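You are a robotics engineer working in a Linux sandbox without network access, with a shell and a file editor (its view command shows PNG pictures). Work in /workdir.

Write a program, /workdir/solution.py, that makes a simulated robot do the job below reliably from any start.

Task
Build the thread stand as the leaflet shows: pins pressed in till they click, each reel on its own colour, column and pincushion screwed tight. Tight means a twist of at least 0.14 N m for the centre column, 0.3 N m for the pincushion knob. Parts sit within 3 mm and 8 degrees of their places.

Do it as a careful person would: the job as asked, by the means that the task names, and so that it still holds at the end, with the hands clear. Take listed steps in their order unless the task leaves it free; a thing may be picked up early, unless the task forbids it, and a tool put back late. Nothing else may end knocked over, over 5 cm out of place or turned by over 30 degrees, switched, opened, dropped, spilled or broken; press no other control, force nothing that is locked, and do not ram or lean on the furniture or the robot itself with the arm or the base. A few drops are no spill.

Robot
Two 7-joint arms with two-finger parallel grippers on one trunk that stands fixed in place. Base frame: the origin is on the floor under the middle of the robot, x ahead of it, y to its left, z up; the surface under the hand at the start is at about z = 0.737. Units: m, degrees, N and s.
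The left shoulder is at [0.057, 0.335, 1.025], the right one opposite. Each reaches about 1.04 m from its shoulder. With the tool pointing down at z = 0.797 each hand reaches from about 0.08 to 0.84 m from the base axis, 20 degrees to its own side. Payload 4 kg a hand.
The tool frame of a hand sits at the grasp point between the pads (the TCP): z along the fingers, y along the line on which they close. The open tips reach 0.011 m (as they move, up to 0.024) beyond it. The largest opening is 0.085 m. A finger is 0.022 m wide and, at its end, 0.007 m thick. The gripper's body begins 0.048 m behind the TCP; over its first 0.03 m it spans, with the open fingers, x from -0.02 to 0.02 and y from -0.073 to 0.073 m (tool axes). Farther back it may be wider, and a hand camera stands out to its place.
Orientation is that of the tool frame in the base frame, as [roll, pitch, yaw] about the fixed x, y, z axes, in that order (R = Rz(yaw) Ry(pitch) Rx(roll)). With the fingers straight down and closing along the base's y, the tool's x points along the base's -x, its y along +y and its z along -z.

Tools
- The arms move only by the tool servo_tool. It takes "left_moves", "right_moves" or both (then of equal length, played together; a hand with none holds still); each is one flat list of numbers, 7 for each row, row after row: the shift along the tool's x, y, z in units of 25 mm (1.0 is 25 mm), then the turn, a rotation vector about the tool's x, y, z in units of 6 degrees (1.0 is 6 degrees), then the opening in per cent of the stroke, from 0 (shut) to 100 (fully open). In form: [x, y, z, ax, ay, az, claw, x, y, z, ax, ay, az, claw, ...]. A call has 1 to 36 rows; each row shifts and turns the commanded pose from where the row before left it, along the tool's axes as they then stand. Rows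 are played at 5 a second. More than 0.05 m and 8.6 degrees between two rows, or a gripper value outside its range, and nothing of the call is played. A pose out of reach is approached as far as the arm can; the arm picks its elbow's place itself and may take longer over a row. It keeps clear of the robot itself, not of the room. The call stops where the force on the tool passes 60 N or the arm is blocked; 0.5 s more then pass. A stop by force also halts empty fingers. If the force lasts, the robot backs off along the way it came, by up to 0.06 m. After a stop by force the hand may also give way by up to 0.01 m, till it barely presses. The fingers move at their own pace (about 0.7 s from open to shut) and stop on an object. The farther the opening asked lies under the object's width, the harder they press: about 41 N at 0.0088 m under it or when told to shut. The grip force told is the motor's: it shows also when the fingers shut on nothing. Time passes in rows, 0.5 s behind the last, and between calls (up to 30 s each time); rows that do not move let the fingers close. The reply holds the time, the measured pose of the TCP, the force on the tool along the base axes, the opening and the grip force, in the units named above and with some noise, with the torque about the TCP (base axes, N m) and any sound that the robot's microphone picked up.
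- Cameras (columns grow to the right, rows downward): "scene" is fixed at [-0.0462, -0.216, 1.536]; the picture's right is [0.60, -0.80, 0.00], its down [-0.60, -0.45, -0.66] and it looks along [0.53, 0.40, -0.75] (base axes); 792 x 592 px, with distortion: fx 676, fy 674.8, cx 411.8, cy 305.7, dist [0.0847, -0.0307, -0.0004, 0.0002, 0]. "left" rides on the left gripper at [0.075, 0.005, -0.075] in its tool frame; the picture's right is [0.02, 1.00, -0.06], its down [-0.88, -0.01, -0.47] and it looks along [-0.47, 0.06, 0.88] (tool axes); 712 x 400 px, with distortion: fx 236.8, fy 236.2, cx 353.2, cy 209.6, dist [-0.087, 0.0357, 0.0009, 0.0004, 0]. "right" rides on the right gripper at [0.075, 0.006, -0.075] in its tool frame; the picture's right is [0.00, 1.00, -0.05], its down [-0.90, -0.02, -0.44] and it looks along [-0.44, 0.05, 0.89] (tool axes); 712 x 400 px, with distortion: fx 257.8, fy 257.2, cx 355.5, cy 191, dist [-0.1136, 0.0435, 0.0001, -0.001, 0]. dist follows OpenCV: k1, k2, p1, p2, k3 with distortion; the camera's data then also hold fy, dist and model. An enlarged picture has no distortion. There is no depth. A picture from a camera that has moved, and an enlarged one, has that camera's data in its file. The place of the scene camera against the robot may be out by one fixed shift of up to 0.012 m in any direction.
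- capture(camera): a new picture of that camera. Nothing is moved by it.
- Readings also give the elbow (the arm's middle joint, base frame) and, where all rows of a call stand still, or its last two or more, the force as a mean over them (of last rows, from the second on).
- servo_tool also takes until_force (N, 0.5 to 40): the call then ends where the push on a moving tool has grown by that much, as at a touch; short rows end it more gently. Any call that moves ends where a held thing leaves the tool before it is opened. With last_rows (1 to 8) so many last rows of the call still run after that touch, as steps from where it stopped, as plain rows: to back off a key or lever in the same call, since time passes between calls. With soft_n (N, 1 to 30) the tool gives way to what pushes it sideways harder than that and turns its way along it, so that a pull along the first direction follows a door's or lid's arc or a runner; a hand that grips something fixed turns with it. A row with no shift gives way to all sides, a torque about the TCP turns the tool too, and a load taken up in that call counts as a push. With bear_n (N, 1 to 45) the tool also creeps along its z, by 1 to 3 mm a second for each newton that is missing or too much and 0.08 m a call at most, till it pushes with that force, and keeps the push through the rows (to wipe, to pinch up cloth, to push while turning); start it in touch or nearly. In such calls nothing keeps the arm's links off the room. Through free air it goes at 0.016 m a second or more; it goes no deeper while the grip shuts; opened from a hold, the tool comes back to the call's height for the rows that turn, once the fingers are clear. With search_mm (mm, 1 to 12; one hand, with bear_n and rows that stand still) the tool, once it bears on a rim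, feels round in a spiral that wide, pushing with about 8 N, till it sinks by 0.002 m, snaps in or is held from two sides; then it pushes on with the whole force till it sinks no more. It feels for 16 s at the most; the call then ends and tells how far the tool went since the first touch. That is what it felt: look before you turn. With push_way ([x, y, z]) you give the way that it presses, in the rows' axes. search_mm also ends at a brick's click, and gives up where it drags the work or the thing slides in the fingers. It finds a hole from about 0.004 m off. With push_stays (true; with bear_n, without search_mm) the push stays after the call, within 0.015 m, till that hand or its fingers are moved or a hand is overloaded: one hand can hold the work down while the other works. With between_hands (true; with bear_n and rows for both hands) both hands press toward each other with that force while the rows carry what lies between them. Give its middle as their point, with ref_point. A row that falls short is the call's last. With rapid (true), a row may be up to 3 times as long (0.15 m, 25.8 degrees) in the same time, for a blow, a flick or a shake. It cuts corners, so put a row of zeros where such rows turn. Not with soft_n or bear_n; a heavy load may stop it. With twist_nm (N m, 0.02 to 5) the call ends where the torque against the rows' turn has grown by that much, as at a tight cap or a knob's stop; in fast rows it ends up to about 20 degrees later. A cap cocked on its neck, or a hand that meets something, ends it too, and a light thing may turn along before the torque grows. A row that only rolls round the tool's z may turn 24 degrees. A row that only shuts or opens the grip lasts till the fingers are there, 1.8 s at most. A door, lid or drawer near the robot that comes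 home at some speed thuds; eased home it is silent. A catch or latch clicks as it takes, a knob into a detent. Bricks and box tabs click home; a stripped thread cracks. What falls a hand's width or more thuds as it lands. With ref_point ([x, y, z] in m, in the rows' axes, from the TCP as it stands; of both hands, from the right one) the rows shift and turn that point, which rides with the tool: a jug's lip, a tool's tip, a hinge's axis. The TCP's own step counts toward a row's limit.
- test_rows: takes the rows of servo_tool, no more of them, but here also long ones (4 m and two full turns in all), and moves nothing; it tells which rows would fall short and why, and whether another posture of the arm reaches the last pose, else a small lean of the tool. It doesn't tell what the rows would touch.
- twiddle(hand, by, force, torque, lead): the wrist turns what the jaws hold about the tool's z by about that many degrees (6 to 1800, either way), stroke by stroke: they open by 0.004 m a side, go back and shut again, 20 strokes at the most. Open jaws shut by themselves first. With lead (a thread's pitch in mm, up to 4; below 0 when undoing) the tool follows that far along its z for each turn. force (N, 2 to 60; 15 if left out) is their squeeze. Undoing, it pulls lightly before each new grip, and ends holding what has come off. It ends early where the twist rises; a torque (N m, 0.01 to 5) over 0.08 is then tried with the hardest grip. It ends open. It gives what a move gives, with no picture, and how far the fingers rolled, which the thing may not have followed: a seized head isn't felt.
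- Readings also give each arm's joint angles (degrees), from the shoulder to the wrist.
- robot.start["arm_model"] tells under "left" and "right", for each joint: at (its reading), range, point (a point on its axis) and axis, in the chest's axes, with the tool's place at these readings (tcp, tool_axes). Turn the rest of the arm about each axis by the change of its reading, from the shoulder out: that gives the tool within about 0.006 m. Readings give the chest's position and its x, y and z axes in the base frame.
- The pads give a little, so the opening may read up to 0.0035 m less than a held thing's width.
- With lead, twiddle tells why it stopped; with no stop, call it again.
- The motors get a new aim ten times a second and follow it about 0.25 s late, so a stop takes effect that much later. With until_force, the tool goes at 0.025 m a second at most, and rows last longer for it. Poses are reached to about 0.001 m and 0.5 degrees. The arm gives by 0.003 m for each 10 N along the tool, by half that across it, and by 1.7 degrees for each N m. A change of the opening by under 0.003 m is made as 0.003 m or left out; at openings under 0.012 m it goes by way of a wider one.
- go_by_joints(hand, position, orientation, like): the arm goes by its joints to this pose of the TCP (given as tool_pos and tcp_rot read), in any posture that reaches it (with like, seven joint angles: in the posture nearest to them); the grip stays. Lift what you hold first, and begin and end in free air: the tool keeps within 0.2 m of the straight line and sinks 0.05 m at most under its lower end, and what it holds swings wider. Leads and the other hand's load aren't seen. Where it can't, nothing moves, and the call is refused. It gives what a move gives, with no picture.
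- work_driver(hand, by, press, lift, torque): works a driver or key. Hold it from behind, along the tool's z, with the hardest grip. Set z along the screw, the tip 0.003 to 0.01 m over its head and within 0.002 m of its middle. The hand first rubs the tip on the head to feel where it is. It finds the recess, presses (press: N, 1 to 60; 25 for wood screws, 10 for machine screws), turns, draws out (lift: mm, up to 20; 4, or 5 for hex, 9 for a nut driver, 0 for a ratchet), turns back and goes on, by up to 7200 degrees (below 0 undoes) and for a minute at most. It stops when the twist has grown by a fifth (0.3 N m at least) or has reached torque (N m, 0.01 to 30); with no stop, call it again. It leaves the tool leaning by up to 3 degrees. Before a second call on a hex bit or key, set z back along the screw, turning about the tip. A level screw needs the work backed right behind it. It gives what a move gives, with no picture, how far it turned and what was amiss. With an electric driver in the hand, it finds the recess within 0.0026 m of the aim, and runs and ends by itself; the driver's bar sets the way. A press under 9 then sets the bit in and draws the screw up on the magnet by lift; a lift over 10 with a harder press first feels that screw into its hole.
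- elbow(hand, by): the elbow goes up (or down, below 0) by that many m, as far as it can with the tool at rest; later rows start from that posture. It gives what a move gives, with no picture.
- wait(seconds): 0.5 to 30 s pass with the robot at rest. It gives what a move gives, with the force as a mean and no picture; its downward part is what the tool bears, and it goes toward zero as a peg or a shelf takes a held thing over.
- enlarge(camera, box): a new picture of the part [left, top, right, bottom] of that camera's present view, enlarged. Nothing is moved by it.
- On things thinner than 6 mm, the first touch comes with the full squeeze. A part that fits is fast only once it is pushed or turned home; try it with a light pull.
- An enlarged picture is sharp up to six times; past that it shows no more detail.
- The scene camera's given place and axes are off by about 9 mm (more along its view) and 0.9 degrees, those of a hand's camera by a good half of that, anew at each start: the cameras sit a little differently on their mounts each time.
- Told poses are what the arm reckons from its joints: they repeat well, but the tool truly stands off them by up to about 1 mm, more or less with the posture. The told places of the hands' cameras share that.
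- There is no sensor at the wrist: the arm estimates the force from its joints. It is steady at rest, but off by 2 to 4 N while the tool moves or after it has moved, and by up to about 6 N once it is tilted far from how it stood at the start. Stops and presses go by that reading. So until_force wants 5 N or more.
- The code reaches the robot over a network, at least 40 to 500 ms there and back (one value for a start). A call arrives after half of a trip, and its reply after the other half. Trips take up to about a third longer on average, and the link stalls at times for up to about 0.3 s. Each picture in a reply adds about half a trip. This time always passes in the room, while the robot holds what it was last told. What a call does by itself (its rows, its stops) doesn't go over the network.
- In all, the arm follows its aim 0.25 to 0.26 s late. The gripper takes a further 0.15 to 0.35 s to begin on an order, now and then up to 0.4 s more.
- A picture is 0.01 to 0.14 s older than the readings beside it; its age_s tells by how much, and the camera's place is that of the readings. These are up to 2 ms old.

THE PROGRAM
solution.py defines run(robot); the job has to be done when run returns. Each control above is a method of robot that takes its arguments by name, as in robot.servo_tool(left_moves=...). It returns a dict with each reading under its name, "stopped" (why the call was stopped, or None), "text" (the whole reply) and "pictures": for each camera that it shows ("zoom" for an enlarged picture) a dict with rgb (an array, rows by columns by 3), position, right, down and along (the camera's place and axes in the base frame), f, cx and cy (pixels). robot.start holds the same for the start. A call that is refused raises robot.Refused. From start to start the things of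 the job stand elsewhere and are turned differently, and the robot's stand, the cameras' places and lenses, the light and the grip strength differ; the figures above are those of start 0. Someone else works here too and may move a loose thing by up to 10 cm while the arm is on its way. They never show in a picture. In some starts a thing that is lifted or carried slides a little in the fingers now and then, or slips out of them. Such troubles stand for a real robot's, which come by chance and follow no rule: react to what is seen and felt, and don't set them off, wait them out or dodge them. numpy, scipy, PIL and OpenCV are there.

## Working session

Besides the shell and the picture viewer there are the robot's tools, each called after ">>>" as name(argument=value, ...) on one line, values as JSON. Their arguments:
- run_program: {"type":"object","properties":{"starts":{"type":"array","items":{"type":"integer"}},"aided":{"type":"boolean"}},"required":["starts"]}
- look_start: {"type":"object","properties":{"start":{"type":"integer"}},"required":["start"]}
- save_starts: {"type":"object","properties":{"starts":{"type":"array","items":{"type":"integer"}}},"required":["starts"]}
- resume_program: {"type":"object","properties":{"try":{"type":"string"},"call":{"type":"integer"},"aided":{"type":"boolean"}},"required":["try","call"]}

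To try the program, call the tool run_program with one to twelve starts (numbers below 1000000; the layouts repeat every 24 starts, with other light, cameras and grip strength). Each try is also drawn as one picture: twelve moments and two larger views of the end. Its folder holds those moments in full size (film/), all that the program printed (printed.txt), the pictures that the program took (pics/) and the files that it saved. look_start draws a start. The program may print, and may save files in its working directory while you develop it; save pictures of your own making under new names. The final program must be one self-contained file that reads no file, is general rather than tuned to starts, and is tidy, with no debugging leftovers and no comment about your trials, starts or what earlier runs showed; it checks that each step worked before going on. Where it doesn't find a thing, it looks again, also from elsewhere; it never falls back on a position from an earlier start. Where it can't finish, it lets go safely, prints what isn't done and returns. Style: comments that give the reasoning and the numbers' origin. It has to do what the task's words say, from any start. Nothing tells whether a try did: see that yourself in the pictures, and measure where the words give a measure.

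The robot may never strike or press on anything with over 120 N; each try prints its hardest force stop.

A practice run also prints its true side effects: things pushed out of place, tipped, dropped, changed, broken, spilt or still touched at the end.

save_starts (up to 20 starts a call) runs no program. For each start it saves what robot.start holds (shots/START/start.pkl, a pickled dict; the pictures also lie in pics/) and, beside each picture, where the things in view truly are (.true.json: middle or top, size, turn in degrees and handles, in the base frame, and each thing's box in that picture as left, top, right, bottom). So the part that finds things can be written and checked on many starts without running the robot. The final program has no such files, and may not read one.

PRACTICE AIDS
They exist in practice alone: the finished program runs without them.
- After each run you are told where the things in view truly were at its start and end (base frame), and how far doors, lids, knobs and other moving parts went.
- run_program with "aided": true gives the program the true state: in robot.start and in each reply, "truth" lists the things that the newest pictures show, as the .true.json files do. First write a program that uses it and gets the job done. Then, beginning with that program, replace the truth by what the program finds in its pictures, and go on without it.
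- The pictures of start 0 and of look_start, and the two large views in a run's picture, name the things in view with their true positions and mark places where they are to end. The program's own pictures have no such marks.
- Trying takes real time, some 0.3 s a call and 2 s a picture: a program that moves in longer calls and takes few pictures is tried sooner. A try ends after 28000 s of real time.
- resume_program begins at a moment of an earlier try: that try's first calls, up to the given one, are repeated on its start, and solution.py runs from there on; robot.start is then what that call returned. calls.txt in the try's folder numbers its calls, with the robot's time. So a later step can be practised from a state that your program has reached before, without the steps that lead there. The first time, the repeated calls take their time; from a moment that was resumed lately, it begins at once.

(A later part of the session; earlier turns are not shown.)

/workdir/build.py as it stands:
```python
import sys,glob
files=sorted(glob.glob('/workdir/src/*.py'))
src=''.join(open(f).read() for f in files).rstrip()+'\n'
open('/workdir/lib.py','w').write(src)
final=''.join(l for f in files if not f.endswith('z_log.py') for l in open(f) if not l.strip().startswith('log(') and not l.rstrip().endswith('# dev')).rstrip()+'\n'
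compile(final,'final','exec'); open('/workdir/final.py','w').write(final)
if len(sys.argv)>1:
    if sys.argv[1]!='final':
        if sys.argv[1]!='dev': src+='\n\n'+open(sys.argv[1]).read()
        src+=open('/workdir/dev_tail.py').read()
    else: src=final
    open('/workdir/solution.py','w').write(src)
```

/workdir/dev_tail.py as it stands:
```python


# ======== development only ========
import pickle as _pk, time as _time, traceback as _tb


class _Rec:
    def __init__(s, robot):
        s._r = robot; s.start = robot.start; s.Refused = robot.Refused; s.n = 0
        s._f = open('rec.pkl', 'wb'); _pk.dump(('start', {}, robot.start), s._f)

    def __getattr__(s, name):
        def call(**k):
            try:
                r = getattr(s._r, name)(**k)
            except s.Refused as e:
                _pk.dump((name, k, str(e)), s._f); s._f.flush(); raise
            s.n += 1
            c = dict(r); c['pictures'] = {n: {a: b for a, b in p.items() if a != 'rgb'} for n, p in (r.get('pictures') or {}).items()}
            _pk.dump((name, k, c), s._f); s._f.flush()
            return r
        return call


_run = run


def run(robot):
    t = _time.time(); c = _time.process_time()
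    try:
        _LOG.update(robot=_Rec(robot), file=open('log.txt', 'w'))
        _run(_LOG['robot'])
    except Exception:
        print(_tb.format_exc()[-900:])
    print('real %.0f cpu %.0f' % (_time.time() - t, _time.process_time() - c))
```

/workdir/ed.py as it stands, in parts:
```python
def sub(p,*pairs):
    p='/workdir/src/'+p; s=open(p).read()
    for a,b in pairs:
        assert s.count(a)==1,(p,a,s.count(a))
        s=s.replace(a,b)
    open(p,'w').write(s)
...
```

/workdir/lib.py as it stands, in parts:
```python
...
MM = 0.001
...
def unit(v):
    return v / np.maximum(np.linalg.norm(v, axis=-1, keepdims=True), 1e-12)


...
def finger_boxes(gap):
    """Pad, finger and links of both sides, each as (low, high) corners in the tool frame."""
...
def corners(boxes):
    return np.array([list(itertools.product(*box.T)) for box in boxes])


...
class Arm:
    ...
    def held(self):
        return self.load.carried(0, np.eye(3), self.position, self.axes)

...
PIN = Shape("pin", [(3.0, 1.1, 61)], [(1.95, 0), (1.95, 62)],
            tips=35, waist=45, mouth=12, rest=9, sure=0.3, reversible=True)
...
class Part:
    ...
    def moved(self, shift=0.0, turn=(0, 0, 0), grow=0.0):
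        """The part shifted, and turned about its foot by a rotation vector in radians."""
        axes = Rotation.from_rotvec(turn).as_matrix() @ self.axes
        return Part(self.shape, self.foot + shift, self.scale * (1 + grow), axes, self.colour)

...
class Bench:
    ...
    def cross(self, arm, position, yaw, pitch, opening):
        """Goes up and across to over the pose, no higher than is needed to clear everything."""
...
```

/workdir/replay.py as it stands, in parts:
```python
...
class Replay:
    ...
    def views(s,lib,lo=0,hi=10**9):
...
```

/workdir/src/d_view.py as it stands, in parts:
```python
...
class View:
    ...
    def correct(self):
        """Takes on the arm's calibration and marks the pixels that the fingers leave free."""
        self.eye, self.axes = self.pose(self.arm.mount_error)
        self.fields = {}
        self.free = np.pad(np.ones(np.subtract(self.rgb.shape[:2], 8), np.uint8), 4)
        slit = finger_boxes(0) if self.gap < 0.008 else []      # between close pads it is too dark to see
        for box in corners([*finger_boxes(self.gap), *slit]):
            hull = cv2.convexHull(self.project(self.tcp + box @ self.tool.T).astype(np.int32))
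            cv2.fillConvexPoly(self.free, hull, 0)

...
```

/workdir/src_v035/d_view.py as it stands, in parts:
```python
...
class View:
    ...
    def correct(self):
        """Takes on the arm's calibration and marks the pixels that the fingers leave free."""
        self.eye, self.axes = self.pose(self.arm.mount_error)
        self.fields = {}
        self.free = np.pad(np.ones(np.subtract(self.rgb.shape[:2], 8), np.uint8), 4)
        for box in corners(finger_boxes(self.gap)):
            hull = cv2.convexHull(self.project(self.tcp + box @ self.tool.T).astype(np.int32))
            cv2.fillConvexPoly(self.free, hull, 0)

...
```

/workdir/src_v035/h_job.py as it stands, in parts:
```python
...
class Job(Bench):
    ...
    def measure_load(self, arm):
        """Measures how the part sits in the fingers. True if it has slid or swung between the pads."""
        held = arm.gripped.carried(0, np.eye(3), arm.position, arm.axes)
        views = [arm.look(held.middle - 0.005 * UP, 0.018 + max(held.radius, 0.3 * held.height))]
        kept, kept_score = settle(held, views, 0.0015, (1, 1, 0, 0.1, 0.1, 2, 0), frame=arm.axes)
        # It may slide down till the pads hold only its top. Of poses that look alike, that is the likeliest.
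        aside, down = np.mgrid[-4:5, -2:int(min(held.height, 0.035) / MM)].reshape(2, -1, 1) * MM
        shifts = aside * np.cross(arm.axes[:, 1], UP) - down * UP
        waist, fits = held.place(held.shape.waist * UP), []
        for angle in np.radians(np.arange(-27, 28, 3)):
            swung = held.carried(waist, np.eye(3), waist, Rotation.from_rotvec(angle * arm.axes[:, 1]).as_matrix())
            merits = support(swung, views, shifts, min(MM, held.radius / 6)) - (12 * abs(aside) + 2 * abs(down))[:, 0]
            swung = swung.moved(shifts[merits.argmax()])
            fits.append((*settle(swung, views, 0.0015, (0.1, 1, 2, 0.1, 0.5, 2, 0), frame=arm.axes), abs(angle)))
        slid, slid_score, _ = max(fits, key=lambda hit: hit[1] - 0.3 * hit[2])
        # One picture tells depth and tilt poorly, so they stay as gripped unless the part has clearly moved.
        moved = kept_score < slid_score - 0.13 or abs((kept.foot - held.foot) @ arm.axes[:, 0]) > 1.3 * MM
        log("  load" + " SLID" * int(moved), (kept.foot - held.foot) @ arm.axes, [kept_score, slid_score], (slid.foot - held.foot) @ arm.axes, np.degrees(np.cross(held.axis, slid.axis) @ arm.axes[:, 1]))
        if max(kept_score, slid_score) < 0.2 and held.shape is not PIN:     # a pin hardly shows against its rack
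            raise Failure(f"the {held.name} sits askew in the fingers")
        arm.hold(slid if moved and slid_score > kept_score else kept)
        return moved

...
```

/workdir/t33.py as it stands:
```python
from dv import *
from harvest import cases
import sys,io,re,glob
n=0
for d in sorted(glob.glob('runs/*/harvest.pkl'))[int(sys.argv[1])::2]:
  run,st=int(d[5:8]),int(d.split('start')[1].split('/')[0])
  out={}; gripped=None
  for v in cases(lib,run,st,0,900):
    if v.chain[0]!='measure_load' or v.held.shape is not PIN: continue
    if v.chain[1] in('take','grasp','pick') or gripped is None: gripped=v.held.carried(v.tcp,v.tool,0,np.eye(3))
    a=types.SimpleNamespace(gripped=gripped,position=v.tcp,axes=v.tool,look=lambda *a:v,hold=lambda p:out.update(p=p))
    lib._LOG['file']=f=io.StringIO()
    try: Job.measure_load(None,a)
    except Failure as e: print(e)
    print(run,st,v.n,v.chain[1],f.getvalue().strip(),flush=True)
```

```bash
cd /workdir && export OMP_NUM_THREADS=1; python3 - <<'E'
from ed import *
sub('d_view.py',("""        for box in corners(finger_boxes(self.gap)):
""","""        slit = finger_boxes(0) if self.gap < 0.008 else []      # between close pads it is too dark to see
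        for box in corners([*finger_boxes(self.gap), *slit]):
"""))
E
python3 build.py; (timeout 570 python3 t33.py 0 > /tmp/a1.txt 2>&1 &  timeout 570 python3 t33.py 1 > /tmp/b1.txt 2>&1; wait); cat /tmp/a1.txt /tmp/b1.txt | wc -l; grep -h -v " load (" /tmp/a1.txt /tmp/b1.txt
```

```text
203
16 0 105 pick load SLID (-0.1 -0.2 0.0) [0.12 0.516] (-17.1 -0.5 14.5) -26.1
16 0 110 offer load SLID (0.2 -0.1 0.0) [0.612 0.824] (-6.2 -0.4 10.6) -12
16 0 137 pick load SLID (-0.1 -0.0 -0.0) [0.523 0.732] (-9.2 -0.6 15.7) -11.9
16 0 142 offer load SLID (-0.3 0.2 -0.0) [0.602 0.903] (-8.4 -0.3 13.9) -14.8
16 0 169 pick load SLID (-0.0 0.2 0.0) [0.466 0.728] (-11.4 -0.7 19.7) -14.7
16 0 174 offer load SLID (-0.4 0.2 -0.0) [0.618 0.911] (-9.8 -0.3 15.6) -17.7
16 3 104 pick load SLID (-0.2 -0.2 -0.0) [0.111 0.486] (-19.8 -0.4 17.8) -26.1
16 3 109 offer load SLID (0.3 0.0 -0.0) [0.63 0.849] (-9.2 0.0 15.4) -12
16 3 136 pick load SLID (0.1 0.1 0.0) [0.511 0.798] (-9.1 0.1 14.7) -12
16 3 141 offer load SLID (0.1 -0.0 0.0) [0.534 0.8] (-9.1 0.2 14.9) -12
16 3 168 pick load SLID (0.1 -0.1 0.0) [0.033 0.502] (-19.9 0.1 18.4) -26.1
16 3 173 offer load SLID (0.0 0.1 -0.0) [0.62 0.93] (-13.7 0.3 22.0) -17.9
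16 3 200 pick load SLID (0.4 0.2 0.0) [0.153 0.564] (-18.8 0.2 16.3) -23.3
16 3 204 offer load SLID (0.0 -0.6 -0.0) [0.625 0.863] (-13.5 -0.2 21.9) -17.8
16 3 230 pick load SLID (-0.7 0.0 -0.0) [0.249 0.561] (-17.8 -0.3 17.6) -23.4
16 3 235 offer load SLID (-0.2 0.0 0.0) [0.549 0.81] (-13.3 0.0 20.9) -17.9
16 3 260 pick load SLID (-0.1 0.0 -0.0) [0.321 0.694] (-13.5 0.2 22.9) -17.8
16 3 264 offer load SLID (0.0 0.3 -0.0) [0.566 0.837] (-15.8 0.3 25.2) -20.8
19 15 208 take load SLID (0.6 -0.7 0.0) [0.501 0.7] (-9.0 -0.4 15.5) -12
19 15 212 offer load SLID (0.2 0.1 0.0) [0.661 0.93] (-9.1 0.4 14.8) -14.9
19 8 123 take load SLID (0.5 0.1 0.0) [0.533 0.789] (-8.8 -0.3 15.8) -12
19 8 127 offer load SLID (0.3 -0.4 -0.0) [0.596 0.865] (-7.0 -0.6 11.9) -14.9
19 8 155 take load SLID (0.1 -0.1 -0.0) [0.582 0.814] (-7.0 -0.3 12.4) -14.8
19 8 159 offer load SLID (0.0 -0.1 0.0) [0.499 0.68] (-8.8 -0.4 15.0) -12
19 8 187 take load SLID (-0.5 0.2 -0.0) [0.609 0.891] (-8.9 -0.2 14.3) -12
19 8 191 offer load SLID (-0.1 0.1 -0.0) [0.56 0.826] (-8.9 -0.3 15.1) -12
19 8 219 take load SLID (0.4 -0.2 0.0) [0.635 0.876] (-7.0 -0.7 12.4) -14.8
19 8 223 offer load SLID (0.3 0.0 -0.0) [0.674 0.906] (-7.0 -0.3 12.1) -14.9
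19 8 250 take load SLID (0.3 -0.3 -0.0) [0.309 0.54] (-20.9 0.2 25.9) -20.4
19 8 254 set_aside load SLID (-0.3 -0.1 0.0) [0.327 0.497] (-18.2 0.6 28.1) -17.7
19 8 275 take load SLID (-0.0 0.2 0.0) [0.622 0.962] (-11.0 -0.3 18.5) -14.9
19 8 279 offer load SLID (-0.1 -0.3 -0.0) [0.551 0.838] (-9.1 -0.6 14.7) -17.8
19 8 305 take load SLID (-0.3 -0.3 0.0) [0.249 0.673] (-7.8 0.0 23.2) -6.01
19 8 309 set_aside load SLID (0.2 -0.2 -0.0) [0.328 0.524] (-8.5 -0.7 13.5) -8.94
19 8 330 take load SLID (0.6 -0.3 -0.0) [0.7 0.956] (-9.1 -0.8 16.4) -17.6
19 8 333 offer load SLID (0.4 -0.3 -0.0) [0.616 0.904] (-7.0 -0.5 12.1) -14.9
20 15 132 take load SLID (0.7 -0.3 0.0) [0.641 0.816] (-9.0 0.1 15.7) -12
20 15 136 offer load SLID (0.4 -0.1 -0.0) [0.664 0.853] (-8.9 0.4 15.2) -12
20 15 228 take load SLID (1.0 -0.2 0.0) [0.661 0.798] (-6.7 0.2 12.9) -9
20 5 157 take load SLID (-0.4 0.3 0.0) [0.348 0.616] (-11.1 0.6 22.1) -14.9
20 5 161 offer load SLID (-0.3 -0.0 0.0) [0.537 0.841] (-11.2 0.4 21.1) -14.9
20 5 253 take load SLID (-0.0 -0.4 0.0) [0.561 0.809] (-11.1 0.0 21.8) -14.9
20 5 257 offer load SLID (1.8 -0.0 -0.0) [0.48 0.859] (-4.1 0.2 16.2) -6.1
20 5 321 set_aside load SLID (1.9 -0.2 -0.0) [0.509 0.916] (-4.5 -0.0 16.1) -6.09
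20 5 430 take load SLID (-0.0 -0.1 -0.0) [0.576 0.865] (-9.1 0.3 17.6) -14.9
20 5 434 offer load SLID (-0.1 -0.2 0.0) [0.517 0.738] (-12.3 0.3 23.2) -17.7
20 5 463 take load SLID (0.1 -0.4 0.0) [0.453 0.771] (-11.1 0.1 21.5) -14.9
20 5 467 offer load SLID (-0.0 -0.2 -0.0) [0.433 0.882] (-11.1 0.3 21.4) -14.9
26 15 128 take load SLID (0.5 -0.4 0.0) [0.626 0.816] (-6.6 -0.1 11.8) -9.01
26 15 132 offer load SLID (-0.1 0.0 -0.0) [0.664 0.863] (-8.8 0.3 14.2) -12
26 15 142 offer load SLID (2.3 0.3 -0.0) [0.538 0.867] (2.0 0.3 7.8) -0.106
26 15 240 set_aside load SLID (0.2 0.7 -0.0) [0.0576 0.262] (-6.7 1.5 -1.9) -8.96
26 15 261 take load SLID (0.3 -0.3 0.0) [0.677 0.92] (-8.9 0.0 15.2) -12
26 15 265 offer load SLID (-0.1 -0.2 0.0) [0.655 0.816] (-9.0 0.1 14.3) -12
26 15 293 take load SLID (0.2 -0.0 -0.0) [0.422 0.564] (2.2 0.1 15.1) 3.01
26 15 297 offer load SLID (0.2 -0.2 -0.0) [0.635 0.832] (-11.1 0.1 18.0) -14.9
26 15 326 take load SLID (0.4 0.0 -0.0) [0.598 0.813] (-11.1 0.3 18.4) -14.9
26 15 330 offer load SLID (0.2 -0.1 -0.0) [0.615 0.846] (-10.1 -0.0 16.1) -14.9
26 15 359 take load SLID (0.0 0.3 -0.0) [0.649 0.913] (-9.0 0.6 14.5) -14.7
26 15 363 offer load SLID (-0.1 0.0 -0.0) [0.679 0.882] (-8.0 0.2 12.4) -14.9
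26 15 390 take load SLID (-0.4 -0.2 0.0) [0.42 0.887] (-0.1 -0.2 12.3) 0.0972
26 15 394 offer load SLID (0.6 -0.3 0.0) [0.499 0.931] (-0.1 -0.3 12.1) -0.118
26 15 421 take load SLID (0.1 0.0 0.0) [0.61 0.862] (-12.3 0.5 19.9) -17.8
26 15 425 offer load SLID (0.1 -0.1 0.0) [0.629 0.826] (-9.1 0.1 14.6) -14.9
26 5 152 take load SLID (0.2 0.2 -0.0) [0.406 0.647] (-11.1 0.6 21.9) -14.9
26 5 156 offer load SLID (-0.1 -0.0 0.0) [0.543 0.85] (-8.2 0.3 15.5) -14.9
26 5 166 offer load SLID (-0.2 -0.2 0.0) [0.525 0.766] (-13.3 0.1 25.1) -17.9
26 5 195 take load SLID (0.2 -0.2 -0.0) [0.402 0.645] (0.1 -0.3 18.4) 0.102
26 5 199 offer load SLID (0.1 -0.2 0.0) [0.475 0.78] (-11.2 0.3 21.9) -14.9
26 5 209 offer load SLID (-0.1 0.1 0.0) [0.497 0.79] (-9.9 0.5 18.7) -14.9
26 5 219 offer load SLID (0.4 -0.0 -0.0) [0.535 0.801] (-10.0 0.5 20.1) -14.8
26 5 248 take load SLID (0.2 -0.1 0.0) [0.434 0.743] (-11.2 0.3 22.2) -14.9
26 5 252 offer load SLID (0.5 -0.3 0.0) [0.478 0.865] (-11.2 0.3 22.9) -14.9
26 5 281 take load SLID (-0.1 -0.4 0.0) [0.535 0.894] (-13.3 -0.0 25.3) -17.7
26 5 285 offer load SLID (0.2 -0.3 -0.0) [0.541 0.856] (-13.3 -0.0 25.8) -17.8
26 5 313 take load SLID (-0.2 0.0 -0.0) [0.544 0.902] (-11.2 0.6 21.4) -14.8
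26 5 317 offer load SLID (0.2 -0.2 -0.0) [0.518 0.855] (-11.2 0.1 21.7) -14.9
26 5 411 take load SLID (0.0 -0.3 -0.0) [0.48 0.659] (-8.9 0.3 17.0) -11.9
26 5 414 offer load SLID (-0.0 -0.3 -0.0) [0.473 0.783] (-11.0 0.3 21.5) -14.9
34 1021 154 take load SLID (0.0 -0.5 -0.0) [0.535 0.758] (-11.3 -0.4 17.7) -15
34 1021 158 offer load SLID (-0.4 -0.3 -0.0) [0.568 0.81] (-11.2 -0.0 16.8) -15
34 1021 193 take load SLID (-0.1 0.3 -0.0) [0.541 0.842] (-9.1 0.5 14.0) -12
34 1021 197 offer load SLID (0.1 -0.1 -0.0) [0.587 0.867] (-9.1 -0.0 14.2) -12
34 1021 225 take load SLID (0.0 0.0 -0.0) [0.6 0.844] (-9.2 0.4 14.4) -11.9
34 1021 229 offer load SLID (0.4 0.0 -0.0) [0.607 0.882] (-9.1 0.3 14.9) -12
34 1021 260 take load SLID (0.1 0.3 -0.0) [0.637 0.916] (-9.1 0.4 14.3) -11.8
34 1021 264 offer load SLID (0.3 0.5 0.0) [0.532 0.763] (-9.1 0.7 14.6) -12
34 1021 303 take load SLID (0.2 0.1 -0.0) [0.653 0.962] (-11.2 0.3 17.8) -14.9
34 1021 307 offer load SLID (0.1 0.5 0.0) [0.643 0.934] (-8.3 0.5 12.9) -15
34 1021 336 take load SLID (-0.3 -0.2 -0.0) [0.612 0.883] (-11.3 -0.1 17.1) -15
34 1021 339 offer load SLID (-0.3 0.2 0.0) [0.602 0.836] (-11.4 0.2 17.1) -14.9
34 1030 159 take load SLID (0.3 0.4 0.0) [0.619 0.821] (-9.0 0.5 14.8) -12
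34 1030 163 offer load SLID (0.0 -0.2 0.0) [0.591 0.808] (-7.0 -0.1 10.9) -11.9
34 1030 196 take load SLID (0.4 0.3 0.0) [0.544 0.835] (-11.3 0.2 18.4) -14.9
34 1030 200 offer load SLID (0.2 -0.1 -0.0) [0.621 0.815] (-8.9 0.1 14.0) -15
34 1030 213 offer load SLID (0.3 0.4 -0.0) [0.649 0.849] (-9.6 0.3 15.4) -15
34 1030 246 take load SLID (-0.5 -0.2 -0.0) [0.664 0.937] (-11.2 -0.2 16.9) -14.9
34 1030 250 offer load SLID (-0.9 -0.2 0.0) [0.548 0.687] (-9.6 0.1 13.6) -14.9
34 1030 280 take load SLID (0.2 -0.2 0.0) [0.683 0.964] (-11.2 -0.1 18.0) -14.9
16 1 112 pick load SLID (-1.1 -0.2 -0.0) [0.115 0.491] (-18.2 -0.7 20.8) -23.4
16 1 117 offer load SLID (0.1 0.0 -0.0) [0.536 0.716] (-11.4 -0.8 22.2) -14.8
16 1 144 pick load SLID (-0.1 -0.3 0.0) [0.429 0.67] (-11.5 -0.6 21.9) -14.9
16 1 149 offer load SLID (0.1 -0.3 0.0) [0.505 0.793] (-10.5 -0.6 20.3) -14.9
16 1 176 pick load SLID (-0.1 -0.2 -0.0) [0.187 0.337] (-13.7 -0.1 25.5) -17.8
16 1 181 offer load SLID (-0.2 -0.3 0.0) [0.444 0.901] (-9.4 -0.5 17.4) -14.9
16 1 208 pick load SLID (-1.2 -0.1 -0.0) [0.17 0.501] (-17.0 -0.0 19.3) -23.5
16 1 212 offer load SLID (0.3 -0.2 0.0) [0.606 0.875] (-10.8 -0.5 20.9) -17.8
16 9 111 pick load SLID (0.3 -0.2 -0.0) [0.0372 0.451] (-19.6 -0.3 21.6) -26.5
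16 9 116 offer load SLID (0.4 0.2 0.0) [0.539 0.785] (-13.2 -0.2 25.3) -17.9
19 13 125 take load SLID (0.0 0.0 0.0) [0.473 0.696] (-11.4 0.6 18.5) -14.9
19 13 129 offer load SLID (0.3 -0.1 -0.0) [0.575 0.79] (-8.0 0.3 13.3) -11.9
19 13 156 take load SLID (0.4 -0.2 0.0) [0.534 0.856] (-9.3 0.4 15.7) -14.8
19 13 160 offer load SLID (0.2 0.3 0.0) [0.556 0.791] (-7.3 0.7 11.8) -14.8
19 13 187 take load SLID (-0.1 0.0 0.0) [0.609 0.874] (-8.3 0.5 13.1) -14.8
19 13 191 offer load SLID (-0.2 0.1 0.0) [0.56 0.871] (-9.5 0.5 14.5) -17.8
19 13 219 take load SLID (0.0 -0.2 -0.0) [0.694 0.931] (-11.3 0.4 18.2) -14.8
19 13 223 offer load SLID (0.0 -0.2 0.0) [0.635 0.847] (-11.3 0.3 18.1) -14.9
19 13 250 take load SLID (0.1 -0.2 -0.0) [0.712 0.963] (-9.0 0.3 14.8) -11.9
19 13 254 offer load SLID (-0.5 -0.3 0.0) [0.661 0.904] (-10.5 0.2 15.8) -17.7
19 13 354 take load SLID (-0.5 -0.1 -0.0) [0.666 0.972] (-11.3 0.5 17.2) -14.8
19 13 357 offer load SLID (-0.6 -0.3 0.0) [0.554 0.757] (-11.2 0.2 16.9) -14.9
19 22 124 take load SLID (-0.6 -0.1 0.0) [0.583 0.745] (-7.9 -0.6 12.5) -11.9
19 22 128 offer load SLID (-0.5 0.2 0.0) [0.498 0.796] (-13.2 -0.5 21.4) -17.7
19 22 156 take load SLID (-0.7 -0.1 -0.0) [0.409 0.717] (-8.1 -0.8 12.5) -14.6
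19 22 160 offer load SLID (-0.9 0.1 -0.0) [0.522 0.858] (-9.2 -0.6 13.9) -17.6
19 22 187 take load SLID (0.1 -0.1 -0.0) [0.63 0.87] (-9.2 -0.9 15.8) -17.5
19 22 191 offer load SLID (0.4 0.3 0.0) [0.613 0.904] (-7.1 -0.3 12.4) -14.8
19 22 218 take load SLID (0.1 0.2 0.0) [0.664 0.919] (-10.2 -0.6 17.6) -14.7
19 22 222 offer load SLID (0.0 0.2 0.0) [0.635 0.889] (-6.0 -0.2 9.9) -11.9
19 22 248 take load SLID (-0.1 0.4 0.0) [0.603 0.953] (-10.3 -0.4 17.2) -17.6
19 22 252 offer load SLID (0.1 0.0 -0.0) [0.533 0.86] (-9.3 -0.6 15.4) -17.7
20 11 206 take load SLID (0.9 -0.1 0.0) [0.439 0.659] (-10.8 -0.5 19.9) -14.8
20 11 210 offer load SLID (0.5 -0.4 -0.0) [0.537 0.762] (-13.6 -0.3 23.2) -17.8
20 11 237 take load SLID (-0.1 0.0 -0.0) [0.624 0.86] (-8.8 -0.1 14.8) -11.9
20 11 241 offer load SLID (-0.4 -0.1 -0.0) [0.622 0.898] (-11.0 -0.5 18.0) -14.9
20 11 274 take load SLID (0.1 0.2 0.0) [0.55 0.875] (-11.0 -0.0 18.7) -14.9
20 11 278 offer load SLID (0.2 -0.2 0.0) [0.54 0.911] (-13.1 -0.4 22.4) -17.9
20 11 303 take load SLID (0.7 -0.5 0.0) [0.711 0.974] (-6.9 -0.7 12.8) -14.8
20 11 307 offer load SLID (0.5 0.4 -0.0) [0.543 0.761] (-9.7 0.2 17.4) -11.9
20 11 334 take load SLID (0.5 0.1 0.0) [0.569 0.847] (-13.1 -0.1 23.1) -17.8
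20 11 338 offer load SLID (-0.1 0.0 0.0) [0.528 0.838] (-13.1 -0.5 22.0) -17.7
20 11 365 take load SLID (0.3 -0.3 -0.0) [0.57 0.845] (-10.9 -0.4 20.0) -15
20 11 369 offer load SLID (-0.3 -0.4 -0.0) [0.52 0.835] (-9.9 -0.7 16.2) -14.9
20 22 206 take load SLID (-0.3 0.1 -0.0) [0.54 0.842] (-9.1 -0.6 14.9) -14.7
20 22 210 offer load SLID (0.0 0.2 -0.0) [0.572 0.797] (-12.3 -0.5 20.7) -17.7
20 22 238 take load SLID (-0.1 0.0 -0.0) [0.493 0.773] (-9.3 -1.0 15.8) -17.4
20 22 242 offer load SLID (0.3 -0.4 0.0) [0.635 0.875] (-7.0 -0.9 12.2) -14.8
20 22 270 take load SLID (0.4 0.3 0.0) [0.609 0.886] (-9.3 -0.6 16.4) -17.6
20 22 274 offer load SLID (0.4 -0.1 -0.0) [0.626 0.87] (-9.3 -0.8 16.0) -17.6
20 22 374 take load SLID (0.5 0.3 -0.0) [0.655 0.949] (-8.1 -0.4 14.4) -14.7
20 22 378 offer load SLID (1.0 0.1 0.0) [0.674 0.892] (-4.9 -0.3 10.0) -11.9
20 22 405 take load SLID (-0.2 0.1 -0.0) [0.686 0.96] (-9.2 -0.6 15.2) -14.8
20 22 409 offer load SLID (-0.2 0.2 0.0) [0.647 0.895] (-9.3 -0.3 15.3) -17.7
20 22 436 take load SLID (0.4 -0.1 0.0) [0.471 0.623] (2.3 -0.1 14.6) 3.09
20 22 440 offer load SLID (0.6 0.3 -0.0) [0.662 0.881] (-4.9 -0.1 9.3) -11.8
26 11 140 take load SLID (0.4 -0.1 0.0) [0.455 0.589] (-9.9 -0.7 17.6) -14.8
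26 11 144 offer load SLID (-0.1 -0.3 -0.0) [0.559 0.812] (-11.0 -0.5 18.4) -14.9
26 11 172 take load SLID (0.0 -0.4 -0.0) [0.577 0.879] (-7.9 -0.4 13.2) -14.9
26 11 176 offer load SLID (0.2 -0.4 -0.0) [0.584 0.848] (-9.9 -0.5 16.9) -14.9
26 11 204 take load SLID (0.5 -0.0 -0.0) [0.539 0.888] (-9.1 -0.3 15.9) -17.7
26 11 208 offer load SLID (0.8 0.0 0.0) [0.557 0.908] (-12.1 -0.2 21.6) -17.9
26 11 236 take load SLID (0.1 -0.1 0.0) [0.71 0.969] (-9.8 -0.2 16.9) -14.9
26 11 240 offer load SLID (-0.0 0.0 -0.0) [0.57 0.793] (-10.8 -0.1 18.2) -14.9
26 11 266 take load SLID (-0.0 0.0 -0.0) [0.549 0.861] (-13.1 -0.3 22.2) -17.8
26 11 270 offer load SLID (-0.5 -0.3 0.0) [0.51 0.842] (-13.0 -0.7 21.0) -17.7
26 11 296 take load SLID (-0.0 0.0 -0.0) [0.603 0.897] (-13.1 -0.2 22.0) -17.9
26 11 300 offer load SLID (-0.3 -0.1 0.0) [0.563 0.879] (-13.1 -0.3 21.5) -17.9
26 22 149 take load SLID (-0.0 -0.1 -0.0) [0.601 0.749] (-7.9 -0.7 13.4) -11.9
26 22 153 offer load SLID (-0.4 -0.2 -0.0) [0.576 0.78] (-7.2 -0.6 11.1) -14.8
26 22 181 take load SLID (-0.3 0.1 0.0) [0.535 0.775] (-7.1 -0.6 11.3) -14.7
26 22 185 offer load SLID (0.2 -0.4 -0.0) [0.647 0.899] (-7.1 -0.9 12.2) -14.8
26 22 213 take load SLID (0.3 -0.2 0.0) [0.614 0.901] (-7.3 -0.9 12.6) -14.7
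26 22 217 offer load SLID (0.2 -0.3 -0.0) [0.631 0.864] (-7.2 -0.8 12.2) -14.8
26 22 245 take load SLID (0.4 0.1 -0.0) [0.667 0.937] (-7.1 -0.4 12.5) -14.7
26 22 249 offer load SLID (0.7 -0.2 0.0) [0.626 0.864] (-7.1 -0.7 13.0) -14.8
26 22 276 take load SLID (0.4 0.0 -0.0) [0.701 0.959] (-7.2 -0.5 12.7) -14.7
26 22 280 offer load SLID (0.4 0.1 0.0) [0.611 0.824] (-8.0 -0.5 14.2) -11.9
26 22 311 offer load SLID (0.5 -0.1 -0.0) [0.647 0.87] (-9.3 -0.9 16.7) -17.6
30 20 164 take load SLID (0.2 0.1 -0.0) [0.577 0.873] (-9.2 -0.3 15.8) -12
30 20 168 offer load SLID (0.3 -0.0 0.0) [0.616 0.825] (-6.2 -0.3 10.8) -12
30 20 196 take load SLID (-0.4 0.2 0.0) [0.57 0.801] (-9.3 -0.2 14.9) -12
30 20 200 offer load SLID (0.1 -0.0 0.0) [0.564 0.744] (-9.3 -0.2 15.4) -11.9
30 20 231 take load SLID (-0.0 0.4 0.0) [0.63 0.871] (-9.2 -0.0 15.5) -11.9
30 20 235 offer load SLID (-0.2 0.1 -0.0) [0.596 0.835] (-9.2 -0.4 14.9) -12
30 20 268 take load SLID (0.1 0.3 0.0) [0.683 0.909] (-9.2 -0.4 15.6) -11.8
30 20 273 offer load SLID (0.0 -0.2 -0.0) [0.683 0.889] (-7.4 -0.4 11.9) -14.9
30 20 305 take load SLID (0.8 0.2 -0.0) [0.507 0.67] (-2.4 0.1 10.8) -2.92
30 20 309 offer load SLID (0.3 0.2 -0.0) [0.586 0.812] (-9.1 -0.2 15.6) -11.9
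30 20 342 take load SLID (-0.2 0.0 0.0) [0.62 0.822] (-9.3 -0.3 15.0) -12
30 20 345 offer load SLID (0.0 0.0 0.0) [0.609 0.824] (-8.5 -0.1 13.6) -14.9
34 1023 156 take load SLID (0.2 -0.0 -0.0) [0.572 0.853] (-9.0 -0.1 14.7) -12
34 1023 160 offer load SLID (0.2 0.3 -0.0) [0.61 0.793] (-5.0 0.2 8.3) -9.04
34 1023 199 take load SLID (-0.0 0.0 -0.0) [0.615 0.911] (-11.2 -0.1 17.7) -14.9
34 1023 203 offer load SLID (-0.0 0.0 -0.0) [0.654 0.874] (-9.5 0.0 15.1) -14.9
34 1023 235 take load SLID (0.1 -0.3 0.0) [0.61 0.855] (-10.0 -0.4 16.2) -11.9
34 1023 239 offer load SLID (0.1 -0.1 -0.0) [0.61 0.768] (-10.3 0.2 16.3) -15
34 1023 272 take load SLID (0.5 -0.1 0.0) [0.663 0.953] (-9.0 -0.3 15.1) -11.8
34 1023 276 offer load SLID (0.6 -0.3 0.0) [0.66 0.875] (-7.0 -0.4 12.0) -12
34 1023 308 take load SLID (0.2 -0.4 0.0) [0.689 0.975] (-9.0 -0.3 14.8) -12
34 1023 312 offer load SLID (-0.3 -0.1 0.0) [0.607 0.834] (-7.7 -0.0 11.6) -12
34 1023 345 take load SLID (0.2 -0.3 -0.0) [0.576 0.822] (-9.0 -0.0 14.8) -11.9
34 1023 348 offer load SLID (0.2 0.3 -0.0) [0.706 0.856] (-7.0 0.3 11.5) -12
```

```bash
cd /workdir && export OMP_NUM_THREADS=1; cp src_v035/d_view.py src/; python3 - <<'E'
from ed import *
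sub('h_job.py',("""        # One picture tells depth and tilt poorly, so they stay as gripped unless the part has clearly moved.
""","""        # One picture tells depth and tilt poorly, so they stay as gripped unless the part has clearly moved.
        if held.shape is PIN:       # its top is in the dark, so all poses with the foot in one line of sight are alike
            sight = unit(kept.foot - views[0].eye)
            kept_score = max(merit for part, merit, _ in [(kept, kept_score, 0), *fits]
                             if np.linalg.norm(np.cross(part.foot - kept.foot, sight)) < MM)
"""))
E
python3 build.py; (timeout 570 python3 t33.py 0 > /tmp/a1.txt 2>&1 &  timeout 570 python3 t33.py 1 > /tmp/b1.txt 2>&1; wait); cat /tmp/a1.txt /tmp/b1.txt | wc -l; grep -h -v " load (" /tmp/a1.txt /tmp/b1.txt | head -30
```

```text
203
16 3 104 pick load SLID (-0.2 -0.4 0.0) [0.246 0.466] (-5.3 -0.3 -2.0) -3.36
16 3 168 pick load SLID (0.1 -0.2 0.0) [0.23 0.488] (-5.3 -0.3 -2.5) -3.95
16 3 200 pick load SLID (-0.2 -0.2 0.0) [0.334 0.511] (-7.6 -0.1 0.3) -6.45
20 5 257 offer load SLID (-0.1 0.1 -0.0) [0.405 0.654] (4.5 -0.1 -1.5) 6.64
20 5 321 set_aside load SLID (2.3 -0.3 0.0) [0.635 0.784] (5.9 -0.4 -4.4) 11.2
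26 15 142 offer load SLID (-0.0 0.3 0.0) [0.39 0.697] (8.9 0.1 -3.7) 11
26 15 240 set_aside load SLID (-0.6 1.0 -0.0) [0.184 0.382] (-22.3 0.2 7.8) -5.06
26 15 390 take load SLID (-1.1 -0.1 0.0) [0.417 0.765] (-0.1 -0.2 12.4) -0.473
26 15 394 offer load SLID (-0.5 -0.3 0.0) [0.598 0.811] (-0.1 -0.3 12.2) -0.601
16 1 112 pick load SLID (-0.2 -0.2 -0.0) [0.29 0.435] (-4.7 -0.2 -3.1) -6.41
16 1 208 pick load SLID (0.3 -0.2 -0.0) [0.217 0.473] (-4.7 -0.0 -2.5) -6.35
16 9 111 pick load SLID (0.1 -0.0 -0.0) [0.214 0.415] (-5.5 -0.3 -1.3) -6.42
```

```bash
cd /workdir && python3 build.py dev && python3 names.py final.py; df -h . | tail -1; du -sh runs
```

```text
unused local __init__ x
unused local __init__ y
unused local run_ons length
unused local scan to_cells
unused local __init__ arm
unused local remeasure found
unused local find_loose thread
unused local set_aside now
unused local set_aside cost
unused local find_on_seat others
unused local find_on_seat heights
unused local find_on_seat free
unused globals {'run'}
unused defs {'run', '__init__'}
unused attrs set()
unknown attrs {'MARGIN', 'sum', 'reshape', 'append', 'THICK', 'STEP'}
long lines []
/dev/vda        252G  7.1G   75G   9% /
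5.3G	runs
```

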